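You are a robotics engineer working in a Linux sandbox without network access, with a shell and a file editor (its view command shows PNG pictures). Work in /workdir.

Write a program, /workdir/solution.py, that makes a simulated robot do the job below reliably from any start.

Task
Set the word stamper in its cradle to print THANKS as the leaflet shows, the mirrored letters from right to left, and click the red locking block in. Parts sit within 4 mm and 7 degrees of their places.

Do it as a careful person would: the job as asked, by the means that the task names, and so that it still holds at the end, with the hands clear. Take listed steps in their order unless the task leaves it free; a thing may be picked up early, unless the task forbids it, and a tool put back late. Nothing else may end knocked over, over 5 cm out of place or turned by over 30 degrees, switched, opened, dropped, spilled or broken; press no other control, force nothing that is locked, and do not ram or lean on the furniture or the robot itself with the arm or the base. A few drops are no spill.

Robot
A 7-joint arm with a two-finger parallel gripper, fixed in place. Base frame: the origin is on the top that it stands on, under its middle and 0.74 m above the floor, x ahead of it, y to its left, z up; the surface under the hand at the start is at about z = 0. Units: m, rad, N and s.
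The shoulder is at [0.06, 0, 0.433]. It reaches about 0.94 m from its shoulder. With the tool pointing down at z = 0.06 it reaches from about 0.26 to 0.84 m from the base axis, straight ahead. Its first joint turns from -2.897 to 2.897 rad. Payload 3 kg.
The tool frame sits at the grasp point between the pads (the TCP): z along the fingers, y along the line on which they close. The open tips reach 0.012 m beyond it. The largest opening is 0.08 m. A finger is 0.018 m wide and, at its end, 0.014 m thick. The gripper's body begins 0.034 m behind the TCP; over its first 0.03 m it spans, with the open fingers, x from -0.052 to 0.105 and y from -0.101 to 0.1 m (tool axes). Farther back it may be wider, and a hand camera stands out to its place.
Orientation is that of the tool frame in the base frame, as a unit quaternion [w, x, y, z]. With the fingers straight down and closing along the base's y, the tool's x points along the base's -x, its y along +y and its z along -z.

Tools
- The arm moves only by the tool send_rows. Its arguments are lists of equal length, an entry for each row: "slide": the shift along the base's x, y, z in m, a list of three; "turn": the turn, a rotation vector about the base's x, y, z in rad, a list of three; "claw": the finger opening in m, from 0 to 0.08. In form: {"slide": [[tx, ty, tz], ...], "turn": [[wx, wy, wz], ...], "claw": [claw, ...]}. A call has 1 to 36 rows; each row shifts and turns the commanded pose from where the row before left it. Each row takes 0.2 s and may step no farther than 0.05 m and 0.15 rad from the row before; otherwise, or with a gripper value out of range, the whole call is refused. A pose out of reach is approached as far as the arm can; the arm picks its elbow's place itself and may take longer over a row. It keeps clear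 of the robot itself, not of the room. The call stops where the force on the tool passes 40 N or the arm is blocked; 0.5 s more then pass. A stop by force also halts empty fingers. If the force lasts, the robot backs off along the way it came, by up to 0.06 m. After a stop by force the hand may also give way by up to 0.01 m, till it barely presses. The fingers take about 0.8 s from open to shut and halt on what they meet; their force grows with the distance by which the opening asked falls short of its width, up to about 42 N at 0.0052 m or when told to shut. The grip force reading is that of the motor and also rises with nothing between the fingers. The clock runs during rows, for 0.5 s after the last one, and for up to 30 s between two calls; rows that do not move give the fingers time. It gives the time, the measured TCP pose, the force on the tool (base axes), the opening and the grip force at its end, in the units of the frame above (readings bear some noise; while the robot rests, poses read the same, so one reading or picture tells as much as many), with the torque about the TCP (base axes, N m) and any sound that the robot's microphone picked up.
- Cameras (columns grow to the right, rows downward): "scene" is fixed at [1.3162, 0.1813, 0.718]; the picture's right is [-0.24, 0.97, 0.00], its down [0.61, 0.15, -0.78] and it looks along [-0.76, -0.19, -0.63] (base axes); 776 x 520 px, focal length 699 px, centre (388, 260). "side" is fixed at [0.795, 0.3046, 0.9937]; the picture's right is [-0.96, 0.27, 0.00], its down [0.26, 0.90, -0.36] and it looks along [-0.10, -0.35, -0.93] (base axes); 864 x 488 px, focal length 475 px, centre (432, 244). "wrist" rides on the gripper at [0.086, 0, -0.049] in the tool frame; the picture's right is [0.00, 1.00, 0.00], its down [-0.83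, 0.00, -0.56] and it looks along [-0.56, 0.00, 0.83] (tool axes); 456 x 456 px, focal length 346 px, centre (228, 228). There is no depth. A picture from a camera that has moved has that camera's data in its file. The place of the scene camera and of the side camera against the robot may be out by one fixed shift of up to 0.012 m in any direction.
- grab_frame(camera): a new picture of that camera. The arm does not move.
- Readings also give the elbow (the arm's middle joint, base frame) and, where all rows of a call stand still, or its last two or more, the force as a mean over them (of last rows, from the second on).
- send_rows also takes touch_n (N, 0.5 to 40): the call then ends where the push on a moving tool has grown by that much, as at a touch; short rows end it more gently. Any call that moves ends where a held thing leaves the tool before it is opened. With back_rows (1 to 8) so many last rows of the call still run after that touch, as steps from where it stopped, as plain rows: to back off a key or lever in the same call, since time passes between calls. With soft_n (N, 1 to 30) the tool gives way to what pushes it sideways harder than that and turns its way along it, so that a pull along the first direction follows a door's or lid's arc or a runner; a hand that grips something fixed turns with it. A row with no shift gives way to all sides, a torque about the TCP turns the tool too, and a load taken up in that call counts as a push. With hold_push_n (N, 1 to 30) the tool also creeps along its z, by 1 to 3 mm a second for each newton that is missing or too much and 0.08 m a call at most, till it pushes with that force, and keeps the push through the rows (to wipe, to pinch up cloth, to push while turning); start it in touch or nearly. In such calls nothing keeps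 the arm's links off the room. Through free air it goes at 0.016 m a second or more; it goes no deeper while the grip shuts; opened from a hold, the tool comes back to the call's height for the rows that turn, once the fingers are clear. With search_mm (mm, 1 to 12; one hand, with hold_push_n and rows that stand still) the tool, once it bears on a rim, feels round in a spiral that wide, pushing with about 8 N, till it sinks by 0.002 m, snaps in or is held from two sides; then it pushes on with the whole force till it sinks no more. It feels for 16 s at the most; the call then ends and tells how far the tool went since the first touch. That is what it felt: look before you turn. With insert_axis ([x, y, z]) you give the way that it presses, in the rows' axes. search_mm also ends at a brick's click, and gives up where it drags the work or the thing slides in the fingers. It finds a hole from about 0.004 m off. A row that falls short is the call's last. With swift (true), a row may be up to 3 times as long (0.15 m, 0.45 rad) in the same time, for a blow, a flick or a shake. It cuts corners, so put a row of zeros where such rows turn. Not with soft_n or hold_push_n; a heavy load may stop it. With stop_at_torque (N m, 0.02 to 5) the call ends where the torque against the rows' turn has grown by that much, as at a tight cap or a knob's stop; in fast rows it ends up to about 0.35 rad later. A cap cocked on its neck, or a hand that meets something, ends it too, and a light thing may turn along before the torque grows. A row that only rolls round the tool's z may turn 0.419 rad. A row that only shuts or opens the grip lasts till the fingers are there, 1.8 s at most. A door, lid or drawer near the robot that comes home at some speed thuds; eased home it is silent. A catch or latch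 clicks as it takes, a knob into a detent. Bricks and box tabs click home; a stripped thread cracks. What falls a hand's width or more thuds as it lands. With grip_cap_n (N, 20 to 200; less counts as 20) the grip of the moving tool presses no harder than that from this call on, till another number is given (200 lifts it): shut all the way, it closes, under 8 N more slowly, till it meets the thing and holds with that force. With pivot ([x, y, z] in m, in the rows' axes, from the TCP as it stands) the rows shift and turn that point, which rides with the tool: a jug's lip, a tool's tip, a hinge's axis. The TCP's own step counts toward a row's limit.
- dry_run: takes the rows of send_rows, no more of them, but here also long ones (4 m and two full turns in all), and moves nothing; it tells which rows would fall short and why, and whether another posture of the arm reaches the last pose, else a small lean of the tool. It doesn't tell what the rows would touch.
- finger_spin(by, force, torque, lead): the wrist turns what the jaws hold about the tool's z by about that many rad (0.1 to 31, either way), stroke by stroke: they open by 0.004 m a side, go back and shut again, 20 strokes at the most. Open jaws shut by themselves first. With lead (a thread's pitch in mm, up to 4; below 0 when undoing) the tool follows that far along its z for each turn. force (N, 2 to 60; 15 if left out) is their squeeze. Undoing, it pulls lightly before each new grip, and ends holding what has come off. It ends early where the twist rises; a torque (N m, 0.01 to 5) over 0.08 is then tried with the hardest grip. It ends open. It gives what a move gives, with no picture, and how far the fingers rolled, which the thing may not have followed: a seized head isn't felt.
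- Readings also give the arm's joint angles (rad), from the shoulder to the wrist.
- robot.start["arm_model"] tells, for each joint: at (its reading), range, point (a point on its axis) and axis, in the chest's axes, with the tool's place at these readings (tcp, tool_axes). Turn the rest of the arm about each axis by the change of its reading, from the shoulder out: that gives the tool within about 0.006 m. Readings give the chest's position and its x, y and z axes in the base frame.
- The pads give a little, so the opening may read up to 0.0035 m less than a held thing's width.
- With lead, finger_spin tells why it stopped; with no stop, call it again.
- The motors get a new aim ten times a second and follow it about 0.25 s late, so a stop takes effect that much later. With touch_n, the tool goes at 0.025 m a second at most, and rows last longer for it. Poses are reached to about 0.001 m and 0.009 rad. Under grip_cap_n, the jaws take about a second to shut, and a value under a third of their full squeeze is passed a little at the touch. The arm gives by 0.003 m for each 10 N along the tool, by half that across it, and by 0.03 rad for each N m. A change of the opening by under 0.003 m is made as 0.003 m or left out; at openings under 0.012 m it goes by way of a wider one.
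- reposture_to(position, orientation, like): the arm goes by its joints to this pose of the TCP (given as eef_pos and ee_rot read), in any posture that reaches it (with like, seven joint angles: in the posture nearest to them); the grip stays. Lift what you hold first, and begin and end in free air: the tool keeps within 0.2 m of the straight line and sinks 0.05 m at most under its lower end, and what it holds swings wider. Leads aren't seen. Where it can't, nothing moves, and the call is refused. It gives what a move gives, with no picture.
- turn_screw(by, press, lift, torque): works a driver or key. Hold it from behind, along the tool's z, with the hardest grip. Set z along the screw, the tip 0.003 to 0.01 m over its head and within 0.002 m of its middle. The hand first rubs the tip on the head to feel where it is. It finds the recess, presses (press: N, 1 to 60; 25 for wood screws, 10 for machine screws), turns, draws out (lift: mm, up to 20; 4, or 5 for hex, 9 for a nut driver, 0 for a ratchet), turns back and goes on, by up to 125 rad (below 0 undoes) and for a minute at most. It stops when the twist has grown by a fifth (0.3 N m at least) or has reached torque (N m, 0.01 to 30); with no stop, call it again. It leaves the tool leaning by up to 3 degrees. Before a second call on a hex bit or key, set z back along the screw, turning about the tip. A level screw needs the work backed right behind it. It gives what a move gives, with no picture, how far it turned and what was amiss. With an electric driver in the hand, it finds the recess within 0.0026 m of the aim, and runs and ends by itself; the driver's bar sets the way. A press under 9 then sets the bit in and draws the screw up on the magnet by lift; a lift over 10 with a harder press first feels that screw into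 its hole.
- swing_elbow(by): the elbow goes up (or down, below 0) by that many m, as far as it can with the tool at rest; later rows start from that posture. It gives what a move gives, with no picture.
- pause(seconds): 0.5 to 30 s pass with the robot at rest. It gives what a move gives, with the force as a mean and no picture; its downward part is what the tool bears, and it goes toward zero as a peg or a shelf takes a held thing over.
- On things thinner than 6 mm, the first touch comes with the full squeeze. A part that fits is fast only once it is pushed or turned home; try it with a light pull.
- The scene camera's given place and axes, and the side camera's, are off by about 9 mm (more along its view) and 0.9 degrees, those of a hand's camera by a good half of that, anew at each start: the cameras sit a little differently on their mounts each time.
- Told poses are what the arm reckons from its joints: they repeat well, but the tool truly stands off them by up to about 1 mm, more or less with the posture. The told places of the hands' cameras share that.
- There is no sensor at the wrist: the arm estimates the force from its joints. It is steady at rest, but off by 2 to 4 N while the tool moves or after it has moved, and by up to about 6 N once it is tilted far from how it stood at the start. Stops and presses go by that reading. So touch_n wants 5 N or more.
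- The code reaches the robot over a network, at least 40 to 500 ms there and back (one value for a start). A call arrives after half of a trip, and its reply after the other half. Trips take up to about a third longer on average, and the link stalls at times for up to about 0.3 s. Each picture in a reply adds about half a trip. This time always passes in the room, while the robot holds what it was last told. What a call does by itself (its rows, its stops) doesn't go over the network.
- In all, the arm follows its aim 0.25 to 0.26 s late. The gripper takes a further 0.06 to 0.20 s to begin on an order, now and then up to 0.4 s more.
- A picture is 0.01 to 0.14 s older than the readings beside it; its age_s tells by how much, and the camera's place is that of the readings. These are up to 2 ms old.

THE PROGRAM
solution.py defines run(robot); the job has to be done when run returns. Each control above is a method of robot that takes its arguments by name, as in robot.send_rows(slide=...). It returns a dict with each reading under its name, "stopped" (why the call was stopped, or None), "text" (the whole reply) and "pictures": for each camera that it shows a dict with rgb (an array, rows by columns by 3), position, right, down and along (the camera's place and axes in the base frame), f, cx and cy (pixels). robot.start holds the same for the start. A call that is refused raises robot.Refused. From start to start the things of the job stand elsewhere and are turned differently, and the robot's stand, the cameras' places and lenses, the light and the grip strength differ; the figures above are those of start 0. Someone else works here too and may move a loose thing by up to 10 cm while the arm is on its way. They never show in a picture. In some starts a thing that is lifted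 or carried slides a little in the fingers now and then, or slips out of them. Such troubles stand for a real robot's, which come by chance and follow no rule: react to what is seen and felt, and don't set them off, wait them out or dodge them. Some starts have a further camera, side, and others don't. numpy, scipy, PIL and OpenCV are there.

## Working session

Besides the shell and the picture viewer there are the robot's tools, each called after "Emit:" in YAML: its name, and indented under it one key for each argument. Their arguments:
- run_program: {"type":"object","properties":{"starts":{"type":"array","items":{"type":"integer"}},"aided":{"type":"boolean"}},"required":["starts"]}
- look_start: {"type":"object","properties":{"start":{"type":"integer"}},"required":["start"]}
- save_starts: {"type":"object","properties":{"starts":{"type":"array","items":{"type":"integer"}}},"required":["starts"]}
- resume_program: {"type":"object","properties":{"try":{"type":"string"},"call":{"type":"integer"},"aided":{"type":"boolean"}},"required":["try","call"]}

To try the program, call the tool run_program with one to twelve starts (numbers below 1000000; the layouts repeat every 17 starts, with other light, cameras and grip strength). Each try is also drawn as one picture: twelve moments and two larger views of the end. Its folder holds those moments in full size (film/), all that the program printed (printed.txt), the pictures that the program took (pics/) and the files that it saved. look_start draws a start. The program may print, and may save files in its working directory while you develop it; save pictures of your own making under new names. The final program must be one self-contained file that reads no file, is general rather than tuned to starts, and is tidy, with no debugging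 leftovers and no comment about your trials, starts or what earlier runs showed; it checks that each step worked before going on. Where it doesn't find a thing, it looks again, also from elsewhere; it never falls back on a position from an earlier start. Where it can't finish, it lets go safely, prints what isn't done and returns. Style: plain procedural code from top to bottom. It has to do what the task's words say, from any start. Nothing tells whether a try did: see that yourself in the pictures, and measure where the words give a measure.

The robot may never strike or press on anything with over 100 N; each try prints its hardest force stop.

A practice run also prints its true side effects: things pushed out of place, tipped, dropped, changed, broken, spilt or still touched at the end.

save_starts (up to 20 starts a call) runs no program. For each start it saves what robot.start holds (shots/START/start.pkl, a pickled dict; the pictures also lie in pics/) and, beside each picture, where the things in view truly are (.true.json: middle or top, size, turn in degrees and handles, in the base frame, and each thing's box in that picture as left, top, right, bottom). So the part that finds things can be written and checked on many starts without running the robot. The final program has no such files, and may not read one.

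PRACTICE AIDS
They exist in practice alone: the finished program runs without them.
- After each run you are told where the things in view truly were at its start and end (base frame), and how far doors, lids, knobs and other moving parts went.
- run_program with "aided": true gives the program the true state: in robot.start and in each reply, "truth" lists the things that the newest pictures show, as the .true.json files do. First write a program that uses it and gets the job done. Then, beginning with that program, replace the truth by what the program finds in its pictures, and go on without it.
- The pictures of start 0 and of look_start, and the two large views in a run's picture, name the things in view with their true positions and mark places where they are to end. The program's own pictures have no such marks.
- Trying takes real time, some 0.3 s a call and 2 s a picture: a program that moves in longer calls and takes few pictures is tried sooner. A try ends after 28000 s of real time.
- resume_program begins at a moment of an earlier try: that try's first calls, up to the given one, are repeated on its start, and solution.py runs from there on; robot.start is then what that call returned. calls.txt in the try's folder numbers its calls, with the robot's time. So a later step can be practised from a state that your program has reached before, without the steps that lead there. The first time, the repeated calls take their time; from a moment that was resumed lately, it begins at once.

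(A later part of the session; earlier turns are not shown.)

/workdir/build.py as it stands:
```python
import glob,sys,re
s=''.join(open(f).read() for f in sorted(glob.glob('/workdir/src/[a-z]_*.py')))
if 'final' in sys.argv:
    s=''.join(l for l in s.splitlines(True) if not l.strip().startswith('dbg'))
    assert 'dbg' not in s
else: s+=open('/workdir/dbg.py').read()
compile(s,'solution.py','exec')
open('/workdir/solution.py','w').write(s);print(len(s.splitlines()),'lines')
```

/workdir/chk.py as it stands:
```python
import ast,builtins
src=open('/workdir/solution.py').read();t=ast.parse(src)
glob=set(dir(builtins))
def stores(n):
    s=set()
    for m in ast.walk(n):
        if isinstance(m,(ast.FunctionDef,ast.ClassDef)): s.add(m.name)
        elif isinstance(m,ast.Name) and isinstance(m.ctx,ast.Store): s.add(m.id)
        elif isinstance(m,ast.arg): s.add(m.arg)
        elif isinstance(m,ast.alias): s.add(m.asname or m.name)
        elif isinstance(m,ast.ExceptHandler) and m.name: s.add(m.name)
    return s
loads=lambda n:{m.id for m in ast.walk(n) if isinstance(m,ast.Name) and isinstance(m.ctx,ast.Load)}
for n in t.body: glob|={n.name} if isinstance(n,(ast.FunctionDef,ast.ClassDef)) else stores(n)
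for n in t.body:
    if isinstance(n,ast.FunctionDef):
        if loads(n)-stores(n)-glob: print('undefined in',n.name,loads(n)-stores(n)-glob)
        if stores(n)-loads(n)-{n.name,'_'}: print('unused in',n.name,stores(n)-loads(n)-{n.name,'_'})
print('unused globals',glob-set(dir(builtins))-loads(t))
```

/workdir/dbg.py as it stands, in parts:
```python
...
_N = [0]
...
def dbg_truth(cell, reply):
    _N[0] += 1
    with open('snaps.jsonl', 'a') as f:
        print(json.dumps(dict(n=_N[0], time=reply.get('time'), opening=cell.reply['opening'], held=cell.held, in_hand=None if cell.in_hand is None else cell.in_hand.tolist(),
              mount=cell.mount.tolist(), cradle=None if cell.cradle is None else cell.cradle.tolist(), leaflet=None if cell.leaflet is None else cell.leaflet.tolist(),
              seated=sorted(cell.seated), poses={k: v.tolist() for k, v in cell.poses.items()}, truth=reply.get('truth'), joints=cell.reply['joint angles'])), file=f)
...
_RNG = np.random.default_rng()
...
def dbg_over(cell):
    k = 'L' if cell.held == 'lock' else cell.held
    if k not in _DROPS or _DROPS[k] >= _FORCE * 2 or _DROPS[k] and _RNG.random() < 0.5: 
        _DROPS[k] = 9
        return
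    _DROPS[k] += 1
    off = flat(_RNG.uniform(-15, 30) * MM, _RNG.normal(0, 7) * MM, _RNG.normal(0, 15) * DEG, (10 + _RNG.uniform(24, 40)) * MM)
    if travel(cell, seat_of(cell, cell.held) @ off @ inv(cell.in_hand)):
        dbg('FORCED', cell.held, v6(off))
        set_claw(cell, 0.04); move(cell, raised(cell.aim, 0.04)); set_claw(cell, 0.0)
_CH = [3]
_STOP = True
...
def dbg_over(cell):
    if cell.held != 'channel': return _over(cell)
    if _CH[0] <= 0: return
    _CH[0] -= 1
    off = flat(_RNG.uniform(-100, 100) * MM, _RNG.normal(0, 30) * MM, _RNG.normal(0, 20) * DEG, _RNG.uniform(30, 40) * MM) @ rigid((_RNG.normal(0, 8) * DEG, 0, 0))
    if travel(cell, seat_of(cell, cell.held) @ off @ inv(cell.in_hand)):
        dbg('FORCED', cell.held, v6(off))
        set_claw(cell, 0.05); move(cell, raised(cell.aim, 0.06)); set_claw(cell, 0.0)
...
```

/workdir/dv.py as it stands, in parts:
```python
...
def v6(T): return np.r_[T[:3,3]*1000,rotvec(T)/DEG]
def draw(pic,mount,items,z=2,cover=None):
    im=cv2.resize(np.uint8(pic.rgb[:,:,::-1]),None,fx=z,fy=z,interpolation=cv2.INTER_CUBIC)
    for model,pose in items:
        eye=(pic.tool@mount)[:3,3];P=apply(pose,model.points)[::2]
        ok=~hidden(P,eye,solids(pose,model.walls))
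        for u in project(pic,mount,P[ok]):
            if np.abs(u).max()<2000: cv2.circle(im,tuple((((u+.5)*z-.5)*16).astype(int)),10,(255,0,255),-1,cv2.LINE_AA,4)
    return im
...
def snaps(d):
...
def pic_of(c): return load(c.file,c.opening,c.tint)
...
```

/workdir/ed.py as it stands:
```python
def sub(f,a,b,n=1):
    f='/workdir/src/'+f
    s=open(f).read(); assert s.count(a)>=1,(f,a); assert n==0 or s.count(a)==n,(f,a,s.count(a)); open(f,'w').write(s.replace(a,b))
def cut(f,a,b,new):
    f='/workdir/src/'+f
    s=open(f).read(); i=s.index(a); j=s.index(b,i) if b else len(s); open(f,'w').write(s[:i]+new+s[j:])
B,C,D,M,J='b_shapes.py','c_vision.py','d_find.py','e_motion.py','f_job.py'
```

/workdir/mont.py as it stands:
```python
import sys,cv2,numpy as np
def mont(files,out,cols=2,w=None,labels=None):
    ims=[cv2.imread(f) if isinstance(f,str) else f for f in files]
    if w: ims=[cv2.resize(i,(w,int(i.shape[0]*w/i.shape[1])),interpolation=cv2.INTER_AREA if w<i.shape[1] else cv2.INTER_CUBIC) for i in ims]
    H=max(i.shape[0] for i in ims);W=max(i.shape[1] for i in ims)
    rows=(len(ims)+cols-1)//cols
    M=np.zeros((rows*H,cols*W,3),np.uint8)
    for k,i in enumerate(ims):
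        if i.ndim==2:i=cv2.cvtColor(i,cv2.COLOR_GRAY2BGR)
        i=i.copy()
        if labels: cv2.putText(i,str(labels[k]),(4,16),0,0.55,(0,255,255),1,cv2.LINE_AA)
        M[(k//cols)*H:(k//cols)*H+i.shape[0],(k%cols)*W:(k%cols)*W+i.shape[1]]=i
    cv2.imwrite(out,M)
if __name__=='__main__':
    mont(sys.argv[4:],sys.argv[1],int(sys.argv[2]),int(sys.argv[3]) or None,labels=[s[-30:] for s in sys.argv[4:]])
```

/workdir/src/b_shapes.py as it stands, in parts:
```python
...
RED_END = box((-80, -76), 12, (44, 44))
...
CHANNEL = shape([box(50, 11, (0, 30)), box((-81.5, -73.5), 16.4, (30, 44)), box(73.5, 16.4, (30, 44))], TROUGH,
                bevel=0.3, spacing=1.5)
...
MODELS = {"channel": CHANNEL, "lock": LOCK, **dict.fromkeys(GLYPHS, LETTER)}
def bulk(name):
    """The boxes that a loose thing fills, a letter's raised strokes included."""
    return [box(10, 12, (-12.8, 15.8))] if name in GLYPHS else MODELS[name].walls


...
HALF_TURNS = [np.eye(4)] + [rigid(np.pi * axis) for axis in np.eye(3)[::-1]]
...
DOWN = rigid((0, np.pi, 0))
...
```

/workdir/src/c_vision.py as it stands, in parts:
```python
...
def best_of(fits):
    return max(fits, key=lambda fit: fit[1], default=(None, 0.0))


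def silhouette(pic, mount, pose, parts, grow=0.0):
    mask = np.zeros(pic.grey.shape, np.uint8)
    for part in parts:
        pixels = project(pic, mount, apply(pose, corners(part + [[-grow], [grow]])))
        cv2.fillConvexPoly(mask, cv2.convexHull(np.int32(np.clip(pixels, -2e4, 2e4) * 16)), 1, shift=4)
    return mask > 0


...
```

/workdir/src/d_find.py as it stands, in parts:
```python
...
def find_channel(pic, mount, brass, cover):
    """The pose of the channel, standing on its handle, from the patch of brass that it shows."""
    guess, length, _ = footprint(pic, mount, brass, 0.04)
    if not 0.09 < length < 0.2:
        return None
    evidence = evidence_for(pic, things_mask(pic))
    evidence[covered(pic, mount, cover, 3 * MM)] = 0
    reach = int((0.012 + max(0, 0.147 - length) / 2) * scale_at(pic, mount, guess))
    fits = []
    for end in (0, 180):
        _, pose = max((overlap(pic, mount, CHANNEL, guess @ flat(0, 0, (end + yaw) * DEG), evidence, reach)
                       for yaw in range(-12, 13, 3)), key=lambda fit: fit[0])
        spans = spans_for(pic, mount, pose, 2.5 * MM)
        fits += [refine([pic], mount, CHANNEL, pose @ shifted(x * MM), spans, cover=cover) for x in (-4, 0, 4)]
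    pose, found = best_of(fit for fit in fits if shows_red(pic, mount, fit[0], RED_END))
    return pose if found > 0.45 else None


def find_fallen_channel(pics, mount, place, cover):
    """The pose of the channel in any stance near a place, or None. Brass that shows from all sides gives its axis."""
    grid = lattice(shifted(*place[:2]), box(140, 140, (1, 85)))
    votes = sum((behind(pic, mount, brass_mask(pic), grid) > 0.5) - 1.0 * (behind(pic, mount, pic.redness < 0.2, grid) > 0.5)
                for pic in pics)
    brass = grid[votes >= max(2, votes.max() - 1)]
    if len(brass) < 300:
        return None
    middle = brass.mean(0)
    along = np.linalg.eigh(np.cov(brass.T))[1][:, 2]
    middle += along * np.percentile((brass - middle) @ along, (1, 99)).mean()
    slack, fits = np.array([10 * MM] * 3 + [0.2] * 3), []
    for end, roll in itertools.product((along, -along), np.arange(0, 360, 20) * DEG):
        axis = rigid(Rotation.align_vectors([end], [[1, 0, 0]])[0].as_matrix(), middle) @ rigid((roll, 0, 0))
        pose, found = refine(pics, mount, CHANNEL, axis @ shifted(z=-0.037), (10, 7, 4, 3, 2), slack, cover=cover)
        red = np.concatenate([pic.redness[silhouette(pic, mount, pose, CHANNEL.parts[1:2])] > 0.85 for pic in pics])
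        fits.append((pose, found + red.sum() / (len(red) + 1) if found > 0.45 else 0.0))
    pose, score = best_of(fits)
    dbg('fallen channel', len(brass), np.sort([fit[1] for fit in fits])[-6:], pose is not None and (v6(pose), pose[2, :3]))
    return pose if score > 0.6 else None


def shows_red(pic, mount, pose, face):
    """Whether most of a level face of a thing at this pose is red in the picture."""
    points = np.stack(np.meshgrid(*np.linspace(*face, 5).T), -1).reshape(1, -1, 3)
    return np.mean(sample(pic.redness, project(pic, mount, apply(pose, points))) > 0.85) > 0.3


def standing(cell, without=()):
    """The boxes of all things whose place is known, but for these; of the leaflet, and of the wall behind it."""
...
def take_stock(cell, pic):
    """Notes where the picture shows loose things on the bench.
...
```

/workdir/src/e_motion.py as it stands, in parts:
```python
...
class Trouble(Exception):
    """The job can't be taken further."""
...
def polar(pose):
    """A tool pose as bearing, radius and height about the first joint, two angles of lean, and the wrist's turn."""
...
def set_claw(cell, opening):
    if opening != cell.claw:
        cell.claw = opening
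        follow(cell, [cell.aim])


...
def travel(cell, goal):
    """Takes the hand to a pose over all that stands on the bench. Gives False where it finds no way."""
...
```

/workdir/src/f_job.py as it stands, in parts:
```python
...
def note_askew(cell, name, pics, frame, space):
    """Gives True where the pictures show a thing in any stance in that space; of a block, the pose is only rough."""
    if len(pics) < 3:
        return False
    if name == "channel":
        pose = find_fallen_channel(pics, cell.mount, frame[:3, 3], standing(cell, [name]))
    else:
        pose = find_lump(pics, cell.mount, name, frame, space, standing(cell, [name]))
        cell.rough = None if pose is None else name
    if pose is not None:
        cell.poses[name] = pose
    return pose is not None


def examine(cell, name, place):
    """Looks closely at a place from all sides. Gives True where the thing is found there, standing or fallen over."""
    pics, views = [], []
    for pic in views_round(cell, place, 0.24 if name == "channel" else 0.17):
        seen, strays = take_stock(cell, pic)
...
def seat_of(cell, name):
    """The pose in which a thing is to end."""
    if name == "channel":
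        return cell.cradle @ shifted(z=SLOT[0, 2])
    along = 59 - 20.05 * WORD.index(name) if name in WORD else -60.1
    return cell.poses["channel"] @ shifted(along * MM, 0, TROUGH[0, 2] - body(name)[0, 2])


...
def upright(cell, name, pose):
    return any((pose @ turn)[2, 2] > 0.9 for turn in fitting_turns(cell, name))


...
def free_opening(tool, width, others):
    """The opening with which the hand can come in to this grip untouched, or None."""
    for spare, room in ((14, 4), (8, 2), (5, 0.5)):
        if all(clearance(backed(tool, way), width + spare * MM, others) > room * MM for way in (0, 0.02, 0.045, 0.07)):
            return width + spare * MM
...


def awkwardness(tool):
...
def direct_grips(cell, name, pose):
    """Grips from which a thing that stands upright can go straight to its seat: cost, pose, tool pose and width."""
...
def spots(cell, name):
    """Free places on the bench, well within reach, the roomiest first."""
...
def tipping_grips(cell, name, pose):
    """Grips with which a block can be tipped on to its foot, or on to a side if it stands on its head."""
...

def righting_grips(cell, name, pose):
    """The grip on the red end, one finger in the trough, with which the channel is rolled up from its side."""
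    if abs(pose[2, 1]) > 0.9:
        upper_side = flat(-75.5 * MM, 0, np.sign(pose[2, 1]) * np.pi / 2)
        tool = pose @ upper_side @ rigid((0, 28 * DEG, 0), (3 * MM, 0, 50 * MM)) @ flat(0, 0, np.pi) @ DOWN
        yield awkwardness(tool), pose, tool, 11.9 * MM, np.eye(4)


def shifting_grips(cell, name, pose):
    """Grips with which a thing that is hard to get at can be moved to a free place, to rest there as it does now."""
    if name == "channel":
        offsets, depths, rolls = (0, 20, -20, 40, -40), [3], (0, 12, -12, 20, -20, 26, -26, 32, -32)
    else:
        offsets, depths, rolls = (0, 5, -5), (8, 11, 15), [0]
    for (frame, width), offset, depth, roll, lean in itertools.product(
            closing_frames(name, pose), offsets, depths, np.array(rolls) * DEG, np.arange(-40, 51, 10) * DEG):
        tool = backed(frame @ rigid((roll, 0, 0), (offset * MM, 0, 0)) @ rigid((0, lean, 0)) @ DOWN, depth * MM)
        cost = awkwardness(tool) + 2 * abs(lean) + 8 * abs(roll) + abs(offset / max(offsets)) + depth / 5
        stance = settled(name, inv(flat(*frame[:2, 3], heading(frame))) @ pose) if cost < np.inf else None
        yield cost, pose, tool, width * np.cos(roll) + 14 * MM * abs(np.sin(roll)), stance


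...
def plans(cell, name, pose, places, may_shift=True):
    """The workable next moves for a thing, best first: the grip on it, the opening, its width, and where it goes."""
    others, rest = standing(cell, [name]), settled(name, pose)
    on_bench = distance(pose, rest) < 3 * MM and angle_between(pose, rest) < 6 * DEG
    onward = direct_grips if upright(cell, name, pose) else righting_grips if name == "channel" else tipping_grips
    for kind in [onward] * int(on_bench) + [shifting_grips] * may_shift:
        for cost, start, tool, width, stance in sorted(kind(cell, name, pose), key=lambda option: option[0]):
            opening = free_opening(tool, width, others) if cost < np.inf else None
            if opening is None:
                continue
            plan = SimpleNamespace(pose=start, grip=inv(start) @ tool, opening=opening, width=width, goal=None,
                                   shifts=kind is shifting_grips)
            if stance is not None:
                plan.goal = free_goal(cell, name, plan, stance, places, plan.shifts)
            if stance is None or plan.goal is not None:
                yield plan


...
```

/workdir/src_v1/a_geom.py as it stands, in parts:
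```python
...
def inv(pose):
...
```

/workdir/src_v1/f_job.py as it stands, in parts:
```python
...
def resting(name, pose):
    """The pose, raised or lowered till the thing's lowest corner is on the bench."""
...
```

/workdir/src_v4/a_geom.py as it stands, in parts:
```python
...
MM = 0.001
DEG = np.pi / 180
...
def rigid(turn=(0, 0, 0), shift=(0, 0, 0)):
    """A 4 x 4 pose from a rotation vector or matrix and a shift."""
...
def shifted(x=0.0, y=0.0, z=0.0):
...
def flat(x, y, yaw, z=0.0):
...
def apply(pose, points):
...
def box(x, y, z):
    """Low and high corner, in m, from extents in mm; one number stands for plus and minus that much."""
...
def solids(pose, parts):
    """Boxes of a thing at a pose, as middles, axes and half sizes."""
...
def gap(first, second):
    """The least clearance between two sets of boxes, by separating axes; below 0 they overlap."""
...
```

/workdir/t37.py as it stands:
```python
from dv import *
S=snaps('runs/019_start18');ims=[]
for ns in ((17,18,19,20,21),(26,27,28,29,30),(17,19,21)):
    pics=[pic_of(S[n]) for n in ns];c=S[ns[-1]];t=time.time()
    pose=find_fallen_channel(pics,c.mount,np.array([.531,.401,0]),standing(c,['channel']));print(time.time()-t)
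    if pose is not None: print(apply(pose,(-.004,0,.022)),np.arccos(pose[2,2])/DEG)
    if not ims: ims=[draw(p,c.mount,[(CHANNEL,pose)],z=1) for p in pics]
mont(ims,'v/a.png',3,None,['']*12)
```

View /workdir/v/snaps.png

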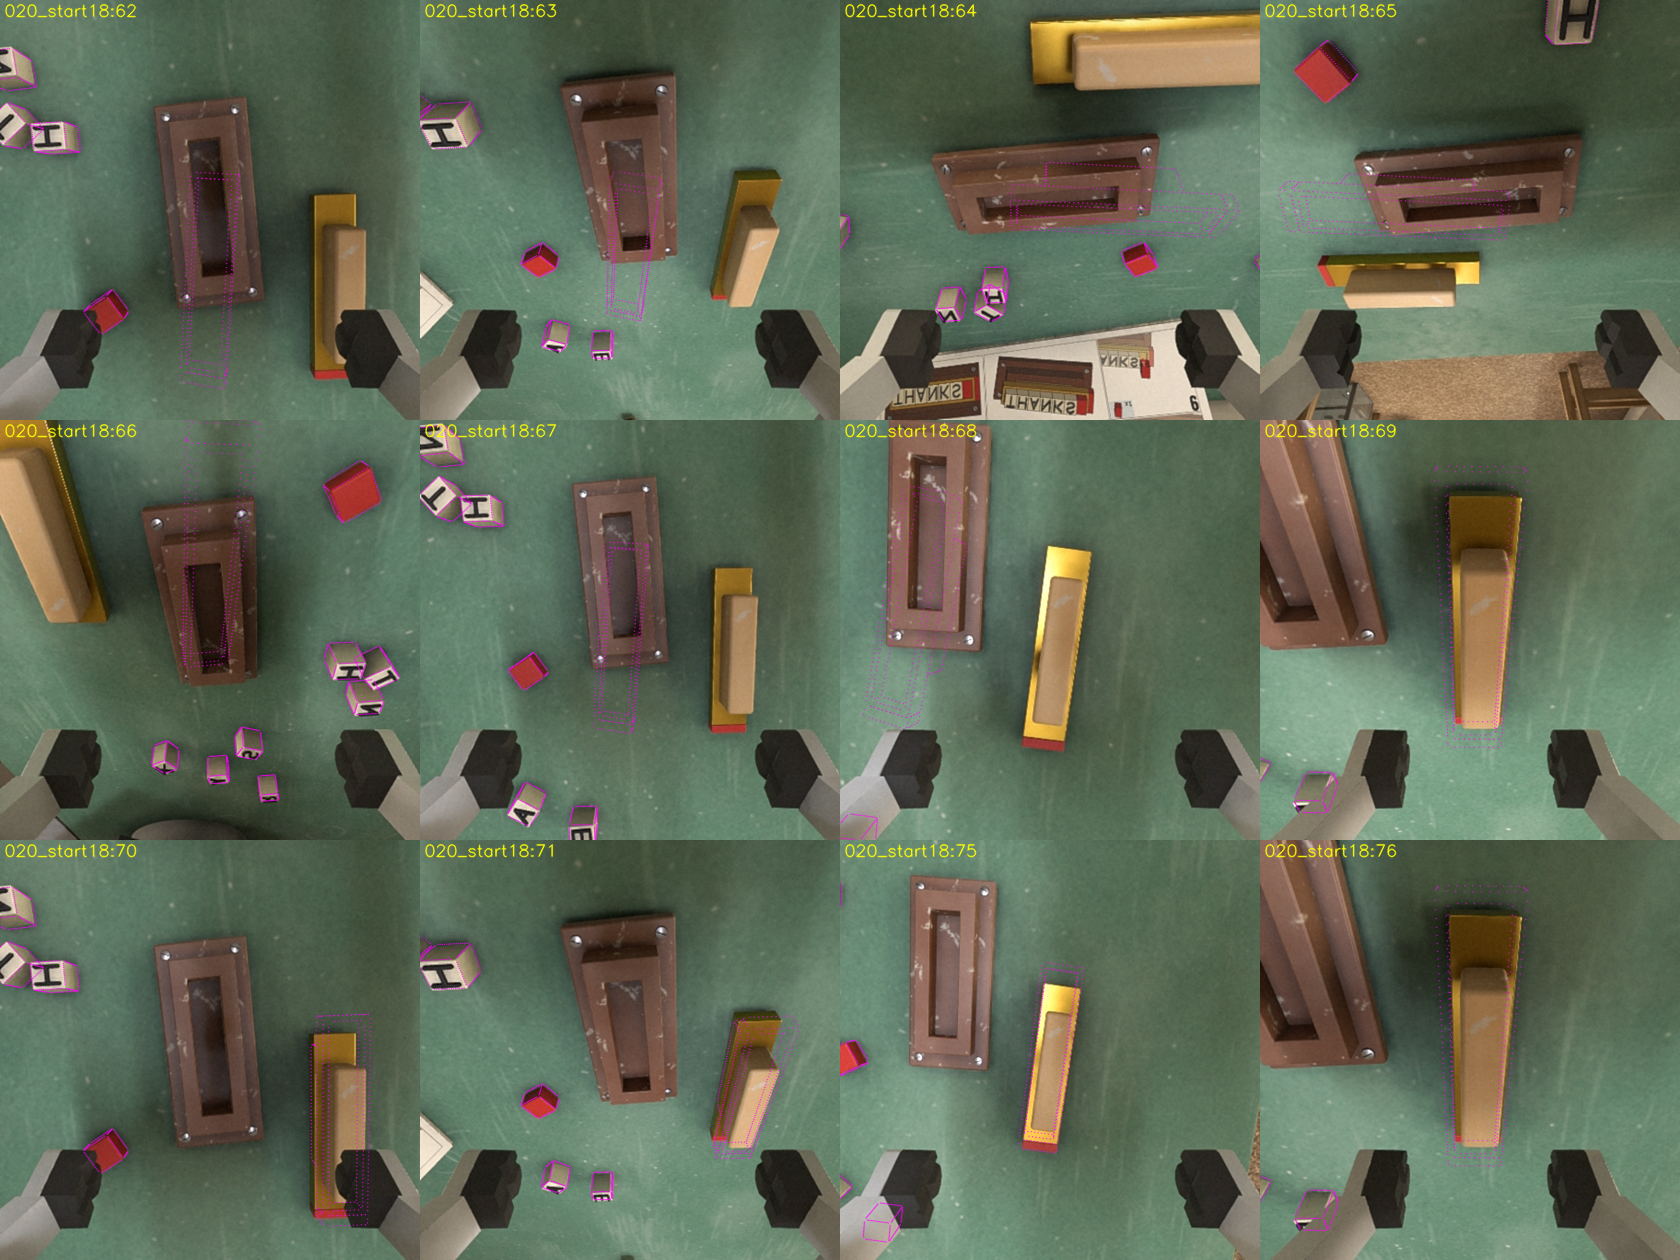

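```bash
cd /workdir; cat > e2.py <<'E'
from ed import *
sub(D,'''    pose, found = best_of(fit for fit in fits if shows_red(pic, mount, fit[0], RED_END))
    return pose if found > 0.45 else None''','''    pose, found = best_of(fit for fit in fits if shows_red(pic, mount, fit[0], RED_END))
    wood = (pic.redness > 0.36) & (pic.yellowness < 0.35)
    dbg('wood', round(found, 2), wood[silhouette(pic, mount, pose, [box(45, 8, (44, 44))])].mean().round(2)) if found > 0.45 else 0
    return pose if found > 0.45 and wood[silhouette(pic, mount, pose, [box(45, 8, (44, 44))])].mean() < 0.4 else None''')
sub(D,'''    middle += along * np.percentile((brass - middle) @ along, (1, 99)).mean()
''','''    rod = grid[(votes >= 2) & (np.linalg.norm(np.cross(grid - middle, along), axis=3) < 8 * MM)] - middle
    if len(rod) < 100:
        return None
    middle += along * np.percentile(rod @ along, (1, 99)).mean()
''')
sub(J,'''    if pose is not None:
        cell.poses[name] = pose
    return pose is not None


def examine(''','''    if pose is not None:
        pushed_off = [other for other in cell.poses.keys() - cell.seated
                      if gap(solids(pose, bulk(name)), solids(cell.poses[other], bulk(other))) < -5 * MM]
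        cell.poses = {other: place for other, place in cell.poses.items() if name != "channel" or other not in pushed_off}
        cell.poses[name] = pose
    return pose is not None


def examine(''')
cut(J,'def righting_grips','def shifting_grips','''def righting_grips(pose):
    """Grips that roll the channel from its head on to a side, by its handle, or from a side upright, by its red end."""
    if pose[2, 2] < -0.9:
        for turn, side in itertools.product((0, np.pi), (-1, 1)):
            tool = pose @ flat(0, 0, turn, -4 * MM)
            yield awkwardness(tool), pose, tool, 22 * MM, resting("channel", rigid((side * 138 * DEG, 0, 0)))
    else:
        upper_side = flat(-75.5 * MM, 0, np.sign(pose[2, 1]) * np.pi / 2)
        tool = pose @ upper_side @ rigid((0, 28 * DEG, 0), (3 * MM, 0, 50 * MM)) @ flat(0, 0, np.pi) @ DOWN
        yield awkwardness(tool), pose, tool, 11.9 * MM, np.eye(4)


''')
sub(J,'''    if name == "channel":
        offsets, depths, rolls = (0, 20, -20, 40, -40), [3], (0, 12, -12, 20, -20, 26, -26, 32, -32)
''','''    if name == "channel":
        offsets, depths = (0, 20, -20, 40, -40), [3]
        rolls = (0, 12, -12, 20, -20, 26, -26, 32, -32) if abs(pose[2, 2]) > 0.8 else [0]
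''')
sub(J,'def shifting_grips(cell, name, pose):','def shifting_grips(name, pose):')
cut(J,'    onward = direct_grips','            opening = free_opening(tool, width, others) if cost','''    if upright(cell, name, pose):
        onward = direct_grips(cell, name, pose)
    else:
        onward = righting_grips(pose) if name == "channel" else tipping_grips(cell, name, pose)
    for grips in [onward] * int(on_bench) + [shifting_grips(name, pose)] * may_shift:
        for cost, start, tool, width, stance in sorted(grips, key=lambda option: option[0]):
''')
sub(J,'shifts=kind is shifting_grips)','shifts=grips is not onward)')
E
python e2.py; cat > t39.py <<'E'
from dv import *
exec(open('src/f_job.py').read())
S=snaps('runs/020_start18');c=S[66];c.overviews=[pic_of(S[n]) for n in (1,2,3)];c.lock_tried=False
pics=[pic_of(S[n]) for n in range(62,67)]
pose=find_fallen_channel(pics,c.mount,c.cradle[:3,3],standing(c,['channel']))
for n in (68,75,82): print(take_stock(S[n],pic_of(S[n]))[0])
if pose is not None:
    c.poses['channel']=pose;P=spots(c,'channel')[:8]
    p=next(plans(c,'channel',pose,P));print(polar(p.pose@p.grip),p.width,p.opening,v6(p.grip),polar(p.goal@p.grip),p.goal[2])
S=snaps('runs/020_start5')
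for a in (15,22,64,71,78):
    c=S[a+4];find_fallen_channel([pic_of(S[n]) for n in range(a,a+5)],c.mount,c.cradle[:3,3],standing(c,['channel']))
W=[]
def dbg(*a):
    if a[0]=='wood': W.append(a[1:])
for d in sorted(glob.glob('runs/01[4689]*')):
    S=snaps(d);c=S[12];c.poses={};c.held=None;c.seated=set(MODELS)-{'channel'}
    for n in range(1,13): take_stock(c,pic_of(S[n]))
print(len(W),sorted(w[1] for w in W)[-15:])
E
python t39.py
```

```text
fallen channel 2191 [0. 0. 0. 0. 0. 0.] (array([ 448.34,  429.96,  -26.44,    6.08,   -8.81, -145.92]), array([-0.04,  0.13,  0.99]))
wood 0.46 0.84
set()
wood 0.51 0.83
set()
wood 0.49 0.83
set()
fallen channel 3440 [0.7  0.71 0.9  1.2  1.2  1.2 ] (array([ 556.02,  334.27,    8.77,  -29.49,   93.94, -116.54]), array([-0.  , -0.98,  0.21]))
fallen channel 3426 [0.71 0.94 0.94 1.2  1.22 1.22] (array([ 557.68,  331.25,    8.74,  -29.76,   93.95, -116.34]), array([-0.  , -0.98,  0.21]))
fallen channel 1181 [0.   0.   0.47 0.73 1.   1.2 ] (array([ 571.87,  311.47,    8.43,  -30.03,   93.34, -116.06]), array([-0.  , -0.98,  0.22]))
fallen channel 606 [0.   0.   0.46 0.76 0.78 1.17] (array([ 574.54,  308.11,    8.3 ,  -30.33,   93.64, -115.84]), array([-0.  , -0.98,  0.21]))
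fallen channel 530 [0.   0.   0.   0.74 0.74 1.12] (array([ 576.58,  306.06,    8.07,  -30.28,   93.53, -116.21]), array([-0.  , -0.98,  0.21]))
wood 0.9 0.02
wood 0.85 0.03
wood 0.63 0.0
wood 0.83 0.0
wood 0.84 0.0
wood 0.68 0.0
wood 0.72 0.0
wood 0.65 0.0
wood 0.7 0.0
wood 0.76 0.0
wood 0.62 0.0
wood 0.69 0.0
wood 0.71 0.0
wood 0.71 0.03
wood 0.64 0.0
wood 0.88 0.0
wood 0.87 0.0
wood 0.78 0.01
wood 0.71 0.0
wood 0.81 0.0
wood 0.8 0.0
wood 0.72 0.0
wood 0.79 0.0
wood 0.7 0.0
wood 0.87 0.0
wood 0.87 0.0
wood 0.62 0.0
wood 0.82 0.0
wood 0.76 0.0
wood 0.82 0.0
wood 0.73 0.0
wood 0.77 0.0
wood 0.7 0.0
wood 0.74 0.0
wood 0.9 0.0
wood 0.83 0.0
wood 0.76 0.0
wood 0.73 0.0
wood 0.89 0.0
wood 0.74 0.0
wood 0.66 0.0
wood 0.68 0.0
wood 0.82 0.0
wood 0.9 0.0
wood 0.77 0.0
wood 0.57 0.0
wood 0.83 0.0
wood 0.85 0.0
wood 0.68 0.0
wood 0.69 0.0
wood 0.78 0.0
wood 0.71 0.0
wood 0.76 0.0
wood 0.75 0.0
wood 0.84 0.0
wood 0.88 0.0
wood 0.74 0.0
wood 0.66 0.0
wood 0.85 0.0
wood 0.83 0.0
wood 0.91 0.0
wood 0.78 0.0
wood 0.83 0.0
wood 0.71 0.0
wood 0.8 0.0
wood 0.78 0.01
wood 0.84 0.0
wood 0.81 0.0
wood 0.79 0.0
wood 0.85 0.0
wood 0.7 0.0
wood 0.87 0.0
wood 0.91 0.0
wood 0.84 0.04
wood 0.71 0.0
wood 0.73 0.0
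wood 0.84 0.0
wood 0.91 0.0
wood 0.76 0.0
wood 0.8 0.0
wood 0.86 0.0
wood 0.83 0.0
wood 0.88 0.0
wood 0.86 0.0
wood 0.69 0.0
0 []
```

```bash
cd /workdir; cat > t40.py <<'E'
from dv import *
S=snaps('runs/020_start18');c=S[66]
pics=[pic_of(S[n]) for n in range(62,67)];mount=c.mount;cover=standing(c,['channel'])
R=refine;out=[]
def refine(*a,**k):
    r=R(*a,**k);out.append((r[1],a[3],r[0]));return r
pose=find_fallen_channel(pics,c.mount,c.cradle[:3,3],cover)
out.sort(key=lambda o:-o[0])
for f,g,p in out[:5]: print(round(f,2),apply(g,(0,0,.037))*1000,g[2,:3],'->',apply(p,(0,0,.037))*1000,p[2,:3])
mont([draw(p,c.mount,[(CHANNEL,out[0][2])],z=1) for p in pics],'v/a.png',3,None,['']*12)
E
python t40.py
```

```text
fallen channel 2191 [0. 0. 0. 0. 0. 0.] (array([ 448.34,  429.96,  -26.44,    6.08,   -8.81, -145.92]), array([-0.04,  0.13,  0.99]))Traceback (most recent call last):
  File "/workdir/t40.py", line 10, in <module>
    mont([draw(p,c.mount,[(CHANNEL,out[0][2])],z=1) for p in pics],'v/a.png',3,None,['']*12)
                                   ~~~^^^
IndexError: list index out of range
```

View /workdir/v/a.png

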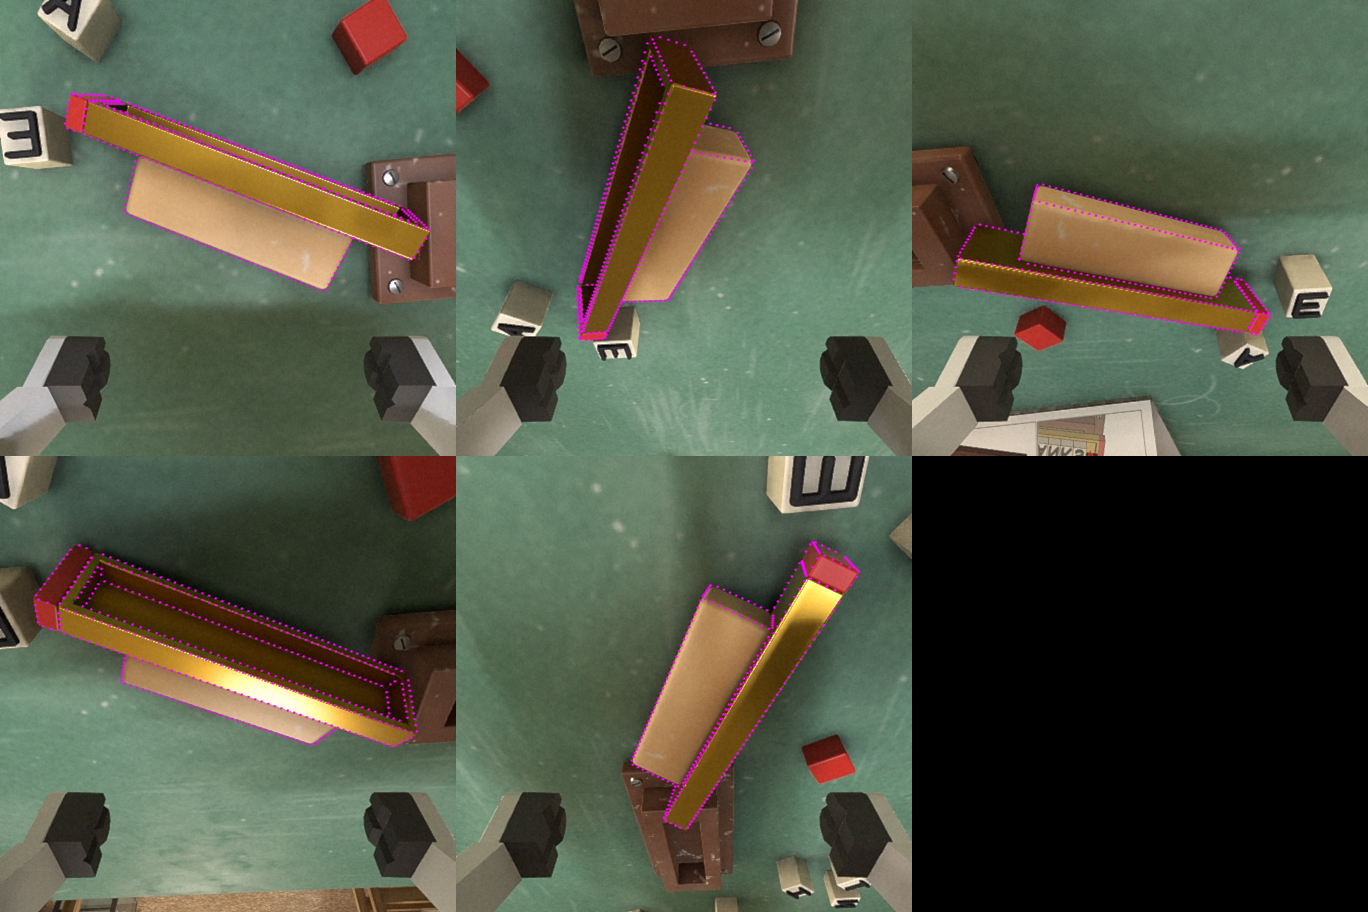

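```bash
cd /workdir; python - <<'E'
from ed import *
sub(D,'box(140, 140, (1, 85))','box(200, 200, (1, 85))')
E
sed -i '/^W=\[\]/,$d' t39.py; time python t39.py
```

```text
fallen channel 2370 [0. 0. 0. 0. 0. 0.] (array([ 448.6 ,  431.97,  -28.03,    2.85,   -8.83, -144.29]), array([-0.  ,  0.12,  0.99]))
wood 0.46 0.84
set()
wood 0.51 0.83
set()
wood 0.49 0.83
set()
fallen channel 3440 [0.7  0.71 0.9  1.2  1.2  1.2 ] (array([ 556.02,  334.27,    8.77,  -29.49,   93.94, -116.54]), array([-0.  , -0.98,  0.21]))
fallen channel 3426 [0.71 0.94 0.94 1.2  1.22 1.22] (array([ 557.68,  331.25,    8.74,  -29.76,   93.95, -116.34]), array([-0.  , -0.98,  0.21]))
fallen channel 1522 [0.   0.   0.73 0.79 1.2  1.2 ] (array([ 571.87,  311.47,    8.43,  -30.04,   93.35, -116.06]), array([-0.  , -0.98,  0.22]))
fallen channel 809 [0.   0.   0.   0.76 1.17 1.17] (array([ 574.55,  308.1 ,    8.24,  -30.36,   93.63, -115.89]), array([-0.  , -0.98,  0.21]))
fallen channel 714 [0.   0.   0.   0.74 1.12 1.12] (array([ 576.57,  306.06,    8.08,  -30.28,   93.55, -116.19]), array([-0.  , -0.98,  0.21]))
real	0m34.173s
user	0m34.251s
sys	0m0.284s
```

```bash
cd /workdir; sed -i 's/^pose=find/import dv;dv.refine=refine\npose=find/' t40.py; python t40.py
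```

```text
fallen channel 2370 [0. 0. 0. 0. 0. 0.] (array([ 448.6 ,  431.97,  -28.03,    2.85,   -8.83, -144.29]), array([-0.  ,  0.12,  0.99]))
0.44 [448.34 433.01  11.35] [-0.01 -0.33 -0.95] -> [444.84 437.92   7.71] [ 0.   -0.09 -1.  ]
0.42 [448.34 433.01  11.35] [-0.01 -0.98 -0.19] -> [447.49 435.53  11.82] [-0.02 -0.94 -0.33]
0.41 [448.34 433.01  11.35] [-0.01  0.02 -1.  ] -> [446.63 438.19  11.85] [-0.08 -0.03 -1.  ]
0.4 [448.34 433.01  11.35] [ 0.01  0.   -1.  ] -> [446.44 437.87  12.11] [ 0.07  0.03 -1.  ]
0.4 [448.34 433.01  11.35] [ 0.01  0.34 -0.94] -> [445.43 438.08   8.99] [ 0.03  0.09 -1.  ]
```

View /workdir/v/a.png

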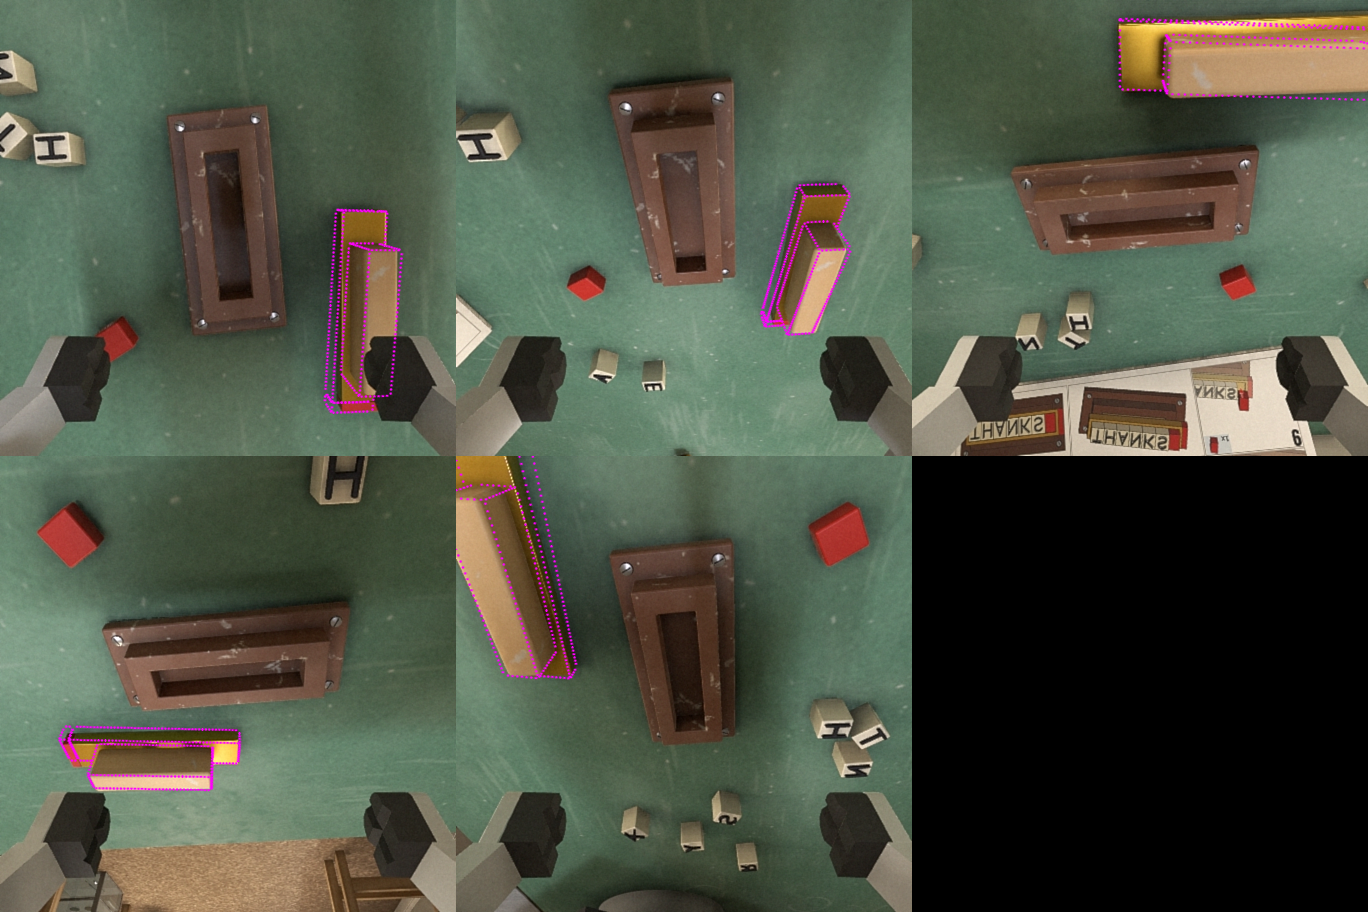

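```bash
cd /workdir; cat > e2.py <<'E'
from ed import *
cut(D,'    slack, fits = np.array([10 * MM] * 3 + [0.2] * 3), []','def shows_red','''    guesses = [rigid(Rotation.align_vectors([end], [[1, 0, 0]])[0].as_matrix(), middle) @ rigid((roll * DEG, 0, 0))
               @ shifted(z=-0.037) for end in (along, -along) for roll in range(0, 360, 20)]
    slack, fits = np.array([10 * MM] * 3 + [0.2] * 3), []
    for _ in range(3):
        for guess in guesses:
            pose, found = refine(pics, mount, CHANNEL, guess, (10, 7, 4, 3, 2), slack, cover=cover)
            red = np.concatenate([pic.redness[silhouette(pic, mount, pose, CHANNEL.parts[1:2])] > 0.85 for pic in pics])
            fits.append((pose, found + min(0.1, red.sum() / (len(red) + 1) / 2)))
        pose, score = best_of(fits)
        guesses = [pose @ end @ shifted(*step * 5 * MM) for step in (*np.eye(3), *-np.eye(3)) for end in HALF_TURNS[:2]]
    dbg('fallen channel', len(brass), np.sort([fit[1] for fit in fits])[-6:], pose is not None and (v6(pose), pose[2, :3]))
    return pose if score > 0.62 else None


''')
E
python e2.py; time python t39.py; python t37.py; python - <<'E'
s=open('dbg.py').read()
s=s.replace("_RNG.uniform(-100, 100) * MM, _RNG.normal(0, 30) * MM","_RNG.uniform(-80, 80) * MM, _RNG.normal(0, 15) * MM").replace("_CH = [3]","_CH = [4]")
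s=s.replace("    _N[0] += 1\n","    _N[0] += 1\n    if _N[0] > 330: raise Trouble('debug limit')\n")
open('dbg.py','w').write(s)
E
python build.py; python chk.py
```

```text
fallen channel 2370 [0.87 0.87 0.87 0.87 0.87 0.87] (array([ 442.76,  440.69,   44.31,   63.22, -168.09,   -1.46]), array([ 0.  ,  0.02, -1.  ]))
wood 0.46 0.84
set()
wood 0.51 0.83
set()
wood 0.49 0.83
set()
[ 0.86  0.58  0.05  0.02 -0.   -0.14] 0.022 0.036 [ 0.  0. -4.  0.  0.  0.] [ 0.99  0.59  0.05 -0.73  0.   -0.  ] [ 0.   -0.67 -0.74  0.04]
fallen channel 3440 [0.84 0.84 0.84 0.84 0.84 0.84] (array([ 556.02,  334.27,    8.77,  -29.49,   93.94, -116.54]), array([-0.  , -0.98,  0.21]))
fallen channel 3426 [0.84 0.84 0.84 0.84 0.84 0.84] (array([ 557.68,  331.25,    8.74,  -29.76,   93.97, -116.33]), array([-0.  , -0.98,  0.21]))
fallen channel 1522 [0.88 0.88 0.88 0.88 0.88 0.88] (array([ 571.87,  311.48,    8.43,  -30.04,   93.36, -116.05]), array([-0.  , -0.98,  0.22]))
fallen channel 809 [0.9 0.9 0.9 0.9 0.9 0.9] (array([ 574.56,  308.09,    8.23,  -30.37,   93.62, -115.9 ]), array([-0.  , -0.98,  0.21]))
fallen channel 714 [0.88 0.88 0.88 0.88 0.88 0.88] (array([ 576.57,  306.05,    8.05,  -30.28,   93.53, -116.2 ]), array([-0.  , -0.98,  0.21]))
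fallen channel 5577 [0.83 0.83 0.83 0.83 0.83 0.83] (array([ 567.8 ,  429.99,   14.44,  -21.9 ,   98.52, -133.92]), array([ 0.08, -0.96,  0.28]))
9.510034799575806
[0.58 0.41 0.02] 73.50753237468697
fallen channel 3879 [0.8 0.8 0.8 0.8 0.8 0.8] (array([ 567.74,  429.93,   14.16,  -22.  ,   98.55, -133.95]), array([ 0.08, -0.96,  0.28]))
8.711189985275269
[0.58 0.41 0.02] 73.52850547367446
fallen channel 7851 [0.82 0.82 0.82 0.82 0.82 0.82] (array([ 567.75,  430.05,   14.54,  -21.95,   99.07, -133.63]), array([ 0.08, -0.96,  0.28]))
5.6208295822143555
[0.58 0.41 0.02] 73.92800270286561
1776 lines
unused in blobs {'count'}
unused in dbg_drop {'cell'}
unused globals {'run', '_LOG', 'time'}
real	0m51.647s
user	0m51.702s
sys	0m0.284s
```

```bash
cd /workdir; python - <<'E'
s=open('dbg.py').read()
s=s.replace("    if travel(cell, seat_of(cell, cell.held) @ off @ inv(cell.in_hand)):\n        dbg('FORCED', cell.held, v6(off))\n        set_claw(cell, 0.05)","    if _CH[0] in (3, 1): off = rigid(np.array([-10.9, 0.9, -9.4]) * DEG, np.array([-48.6, -1.8, 32.9]) * MM)\n    if travel(cell, seat_of(cell, cell.held) @ off @ inv(cell.in_hand)):\n        dbg('FORCED', cell.held, v6(off))\n        set_claw(cell, 0.05)")
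open('dbg.py','w').write(s)
E
python build.py
```

```text
1777 lines
```

Emit:
run_program:
  starts: [18,7,12]
  aided: true

```text
start 18: the program ran to its end; ended at 486 s after 295 calls; force stops 0; side effects: none; picture: runs/021_start18/film.png
truly, at the start (base frame, m): stamper channel middle [0.584, 0.536, 0.022], turned -155.0 degrees; letter t block middle [0.5, 0.168, 0.014], turned -96.0 degrees; letter h block middle [0.459, 0.194, 0.014], turned -8.0 degrees; letter a block middle [0.685, 0.392, 0.014], turned -174.0 degrees; letter n block middle [0.471, 0.137, 0.014], turned -134.0 degrees; letter k block middle [0.251, 0.224, 0.014], turned 163.0 degrees; letter s block middle [0.348, 0.173, 0.014], turned 42.0 degrees; locking block middle [0.579, 0.311, 0.008], turned -108.0 degrees; stamper leaflet middle [0.665, 0.045, 0.133], turned -126.0 degrees; letter r block middle [0.272, 0.067, 0.014], turned -130.0 degrees; letter y block middle [0.269, 0.156, 0.014], turned 50.0 degrees
truly, at the end (base frame, m): stamper channel middle [0.458, 0.325, 0.034], turned -135.0 degrees; letter t block middle [0.5, 0.168, 0.014], turned -96.0 degrees; letter h block middle [0.459, 0.194, 0.014], turned -8.0 degrees; letter a block middle [0.685, 0.392, 0.014], turned -174.0 degrees; letter n block middle [0.471, 0.137, 0.014], turned -134.0 degrees; letter k block middle [0.251, 0.224, 0.014], turned 163.0 degrees; letter s block middle [0.348, 0.173, 0.014], turned 42.0 degrees; locking block middle [0.579, 0.311, 0.008], turned -108.0 degrees; stamper cradle middle [0.456, 0.322, 0.015], turned -135.0 degrees; letter y block middle [0.269, 0.156, 0.014], turned 50.0 degrees; letter e block middle [0.668, 0.449, 0.014],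 turned -135.0 degrees; letter r block middle [0.272, 0.067, 0.014], turned -130.0 degrees; stamper leaflet middle [0.665, 0.045, 0.133], turned -126.0 degrees
Not done, since stop. Not in place: letter T, letter H, letter A, letter N, letter K, letter S, locking block

start 7: the program ran to its end; ended at 593 s after 349 calls; force stops 0; side effects: none; picture: runs/021_start7/film.png
truly, at the start (base frame, m): stamper channel middle [0.264, -0.638, 0.022], turned 11.0 degrees; letter t block middle [0.145, -0.574, 0.014], turned -70.0 degrees; letter h block middle [0.364, -0.353, 0.014], turned -4.0 degrees; letter a block middle [0.53, -0.518, 0.014], turned -123.0 degrees; letter n block middle [0.174, -0.244, 0.014], turned -41.0 degrees; letter k block middle [0.381, -0.264, 0.014], turned -111.0 degrees; letter s block middle [0.165, -0.528, 0.014], turned -41.0 degrees; locking block middle [0.436, -0.629, 0.008], turned -159.0 degrees; letter y block middle [0.191, -0.304, 0.014], turned -40.0 degrees; stamper cradle middle [0.357, -0.491, 0.015], turned 135.0 degrees; letter r block middle [0.103, -0.308, 0.014], turned 140.0 degrees
truly, at the end (base frame, m): stamper channel middle [0.359, -0.494, 0.034], turned 135.0 degrees; letter t block middle [0.145, -0.574, 0.014], turned -70.0 degrees; letter h block middle [0.364, -0.353, 0.014], turned -4.0 degrees; letter a block middle [0.53, -0.518, 0.014], turned -123.0 degrees; letter n block middle [0.174, -0.244, 0.014], turned -41.0 degrees; letter k block middle [0.381, -0.264, 0.014], turned -111.0 degrees; letter s block middle [0.165, -0.528, 0.014], turned -41.0 degrees; locking block middle [0.436, -0.629, 0.008], turned -159.0 degrees; stamper cradle middle [0.357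, -0.491, 0.015], turned 135.0 degrees; letter y block middle [0.191, -0.304, 0.014], turned -40.0 degrees; letter e block middle [0.485, -0.703, 0.014], turned 135.0 degrees; letter r block middle [0.103, -0.308, 0.014], turned 140.0 degrees; stamper leaflet middle [0.126, -0.774, 0.133], turned 133.0 degrees
Not done, since stop. Not in place: letter T, letter H, letter A, letter N, letter K, letter S, locking block

start 12: the program ran to its end; ended at 645 s after 374 calls; force stops 0; side effects: none; picture: runs/021_start12/film.png
truly, at the start (base frame, m): stamper channel middle [0.822, 0.08, 0.022], turned -164.0 degrees; letter t block middle [0.539, -0.14, 0.014], turned -27.0 degrees; letter h block middle [0.519, -0.035, 0.014], turned 148.0 degrees; letter a block middle [0.832, -0.114, 0.014], turned -73.0 degrees; letter n block middle [0.417, -0.12, 0.014], turned -71.0 degrees; letter k block middle [0.522, 0.059, 0.014], turned -136.0 degrees; letter s block middle [0.603, -0.158, 0.014], turned 29.0 degrees; locking block middle [0.707, -0.126, 0.008], turned 129.0 degrees; letter y block middle [0.4, -0.03, 0.014], turned 5.0 degrees; letter r block middle [0.34, -0.095, 0.014], turned -175.0 degrees; stamper cradle middle [0.65, -0.045, 0.015], turned 180.0 degrees; stamper leaflet middle [0.623, -0.364, 0.133], turned -169.0 degrees
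truly, at the end (base frame, m): stamper channel middle [0.651, -0.044, 0.034], turned -180.0 degrees; letter t block middle [0.539, -0.14, 0.014], turned -27.0 degrees; letter h block middle [0.519, -0.035, 0.014], turned 148.0 degrees; letter a block middle [0.84, -0.127, 0.014], turned -26.0 degrees; letter n block middle [0.417, -0.12, 0.014], turned -71.0 degrees; letter k block middle [0.522, 0.059, 0.014], turned -136.0 degrees; letter s block middle [0.603, -0.158, 0.014], turned 29.0 degrees; locking block middle [0.736, -0.202, 0.008], turned 73.0 degrees; stamper cradle middle [0.648, -0.045, 0.015], turned -180.0 degrees; letter y block middle [0.4, -0.03, 0.014], turned 5.0 degrees; letter e block middle [0.89, -0.105, 0.014], turned 180.0 degrees; stamper leaflet middle [0.623, -0.364, 0.133], turned -169.0 degrees; letter r block middle [0.34, -0.095, 0.014], turned -175.0 degrees
Not done, since stop. Not in place: letter T, letter H, letter A, letter N, letter K, letter S, locking block
```

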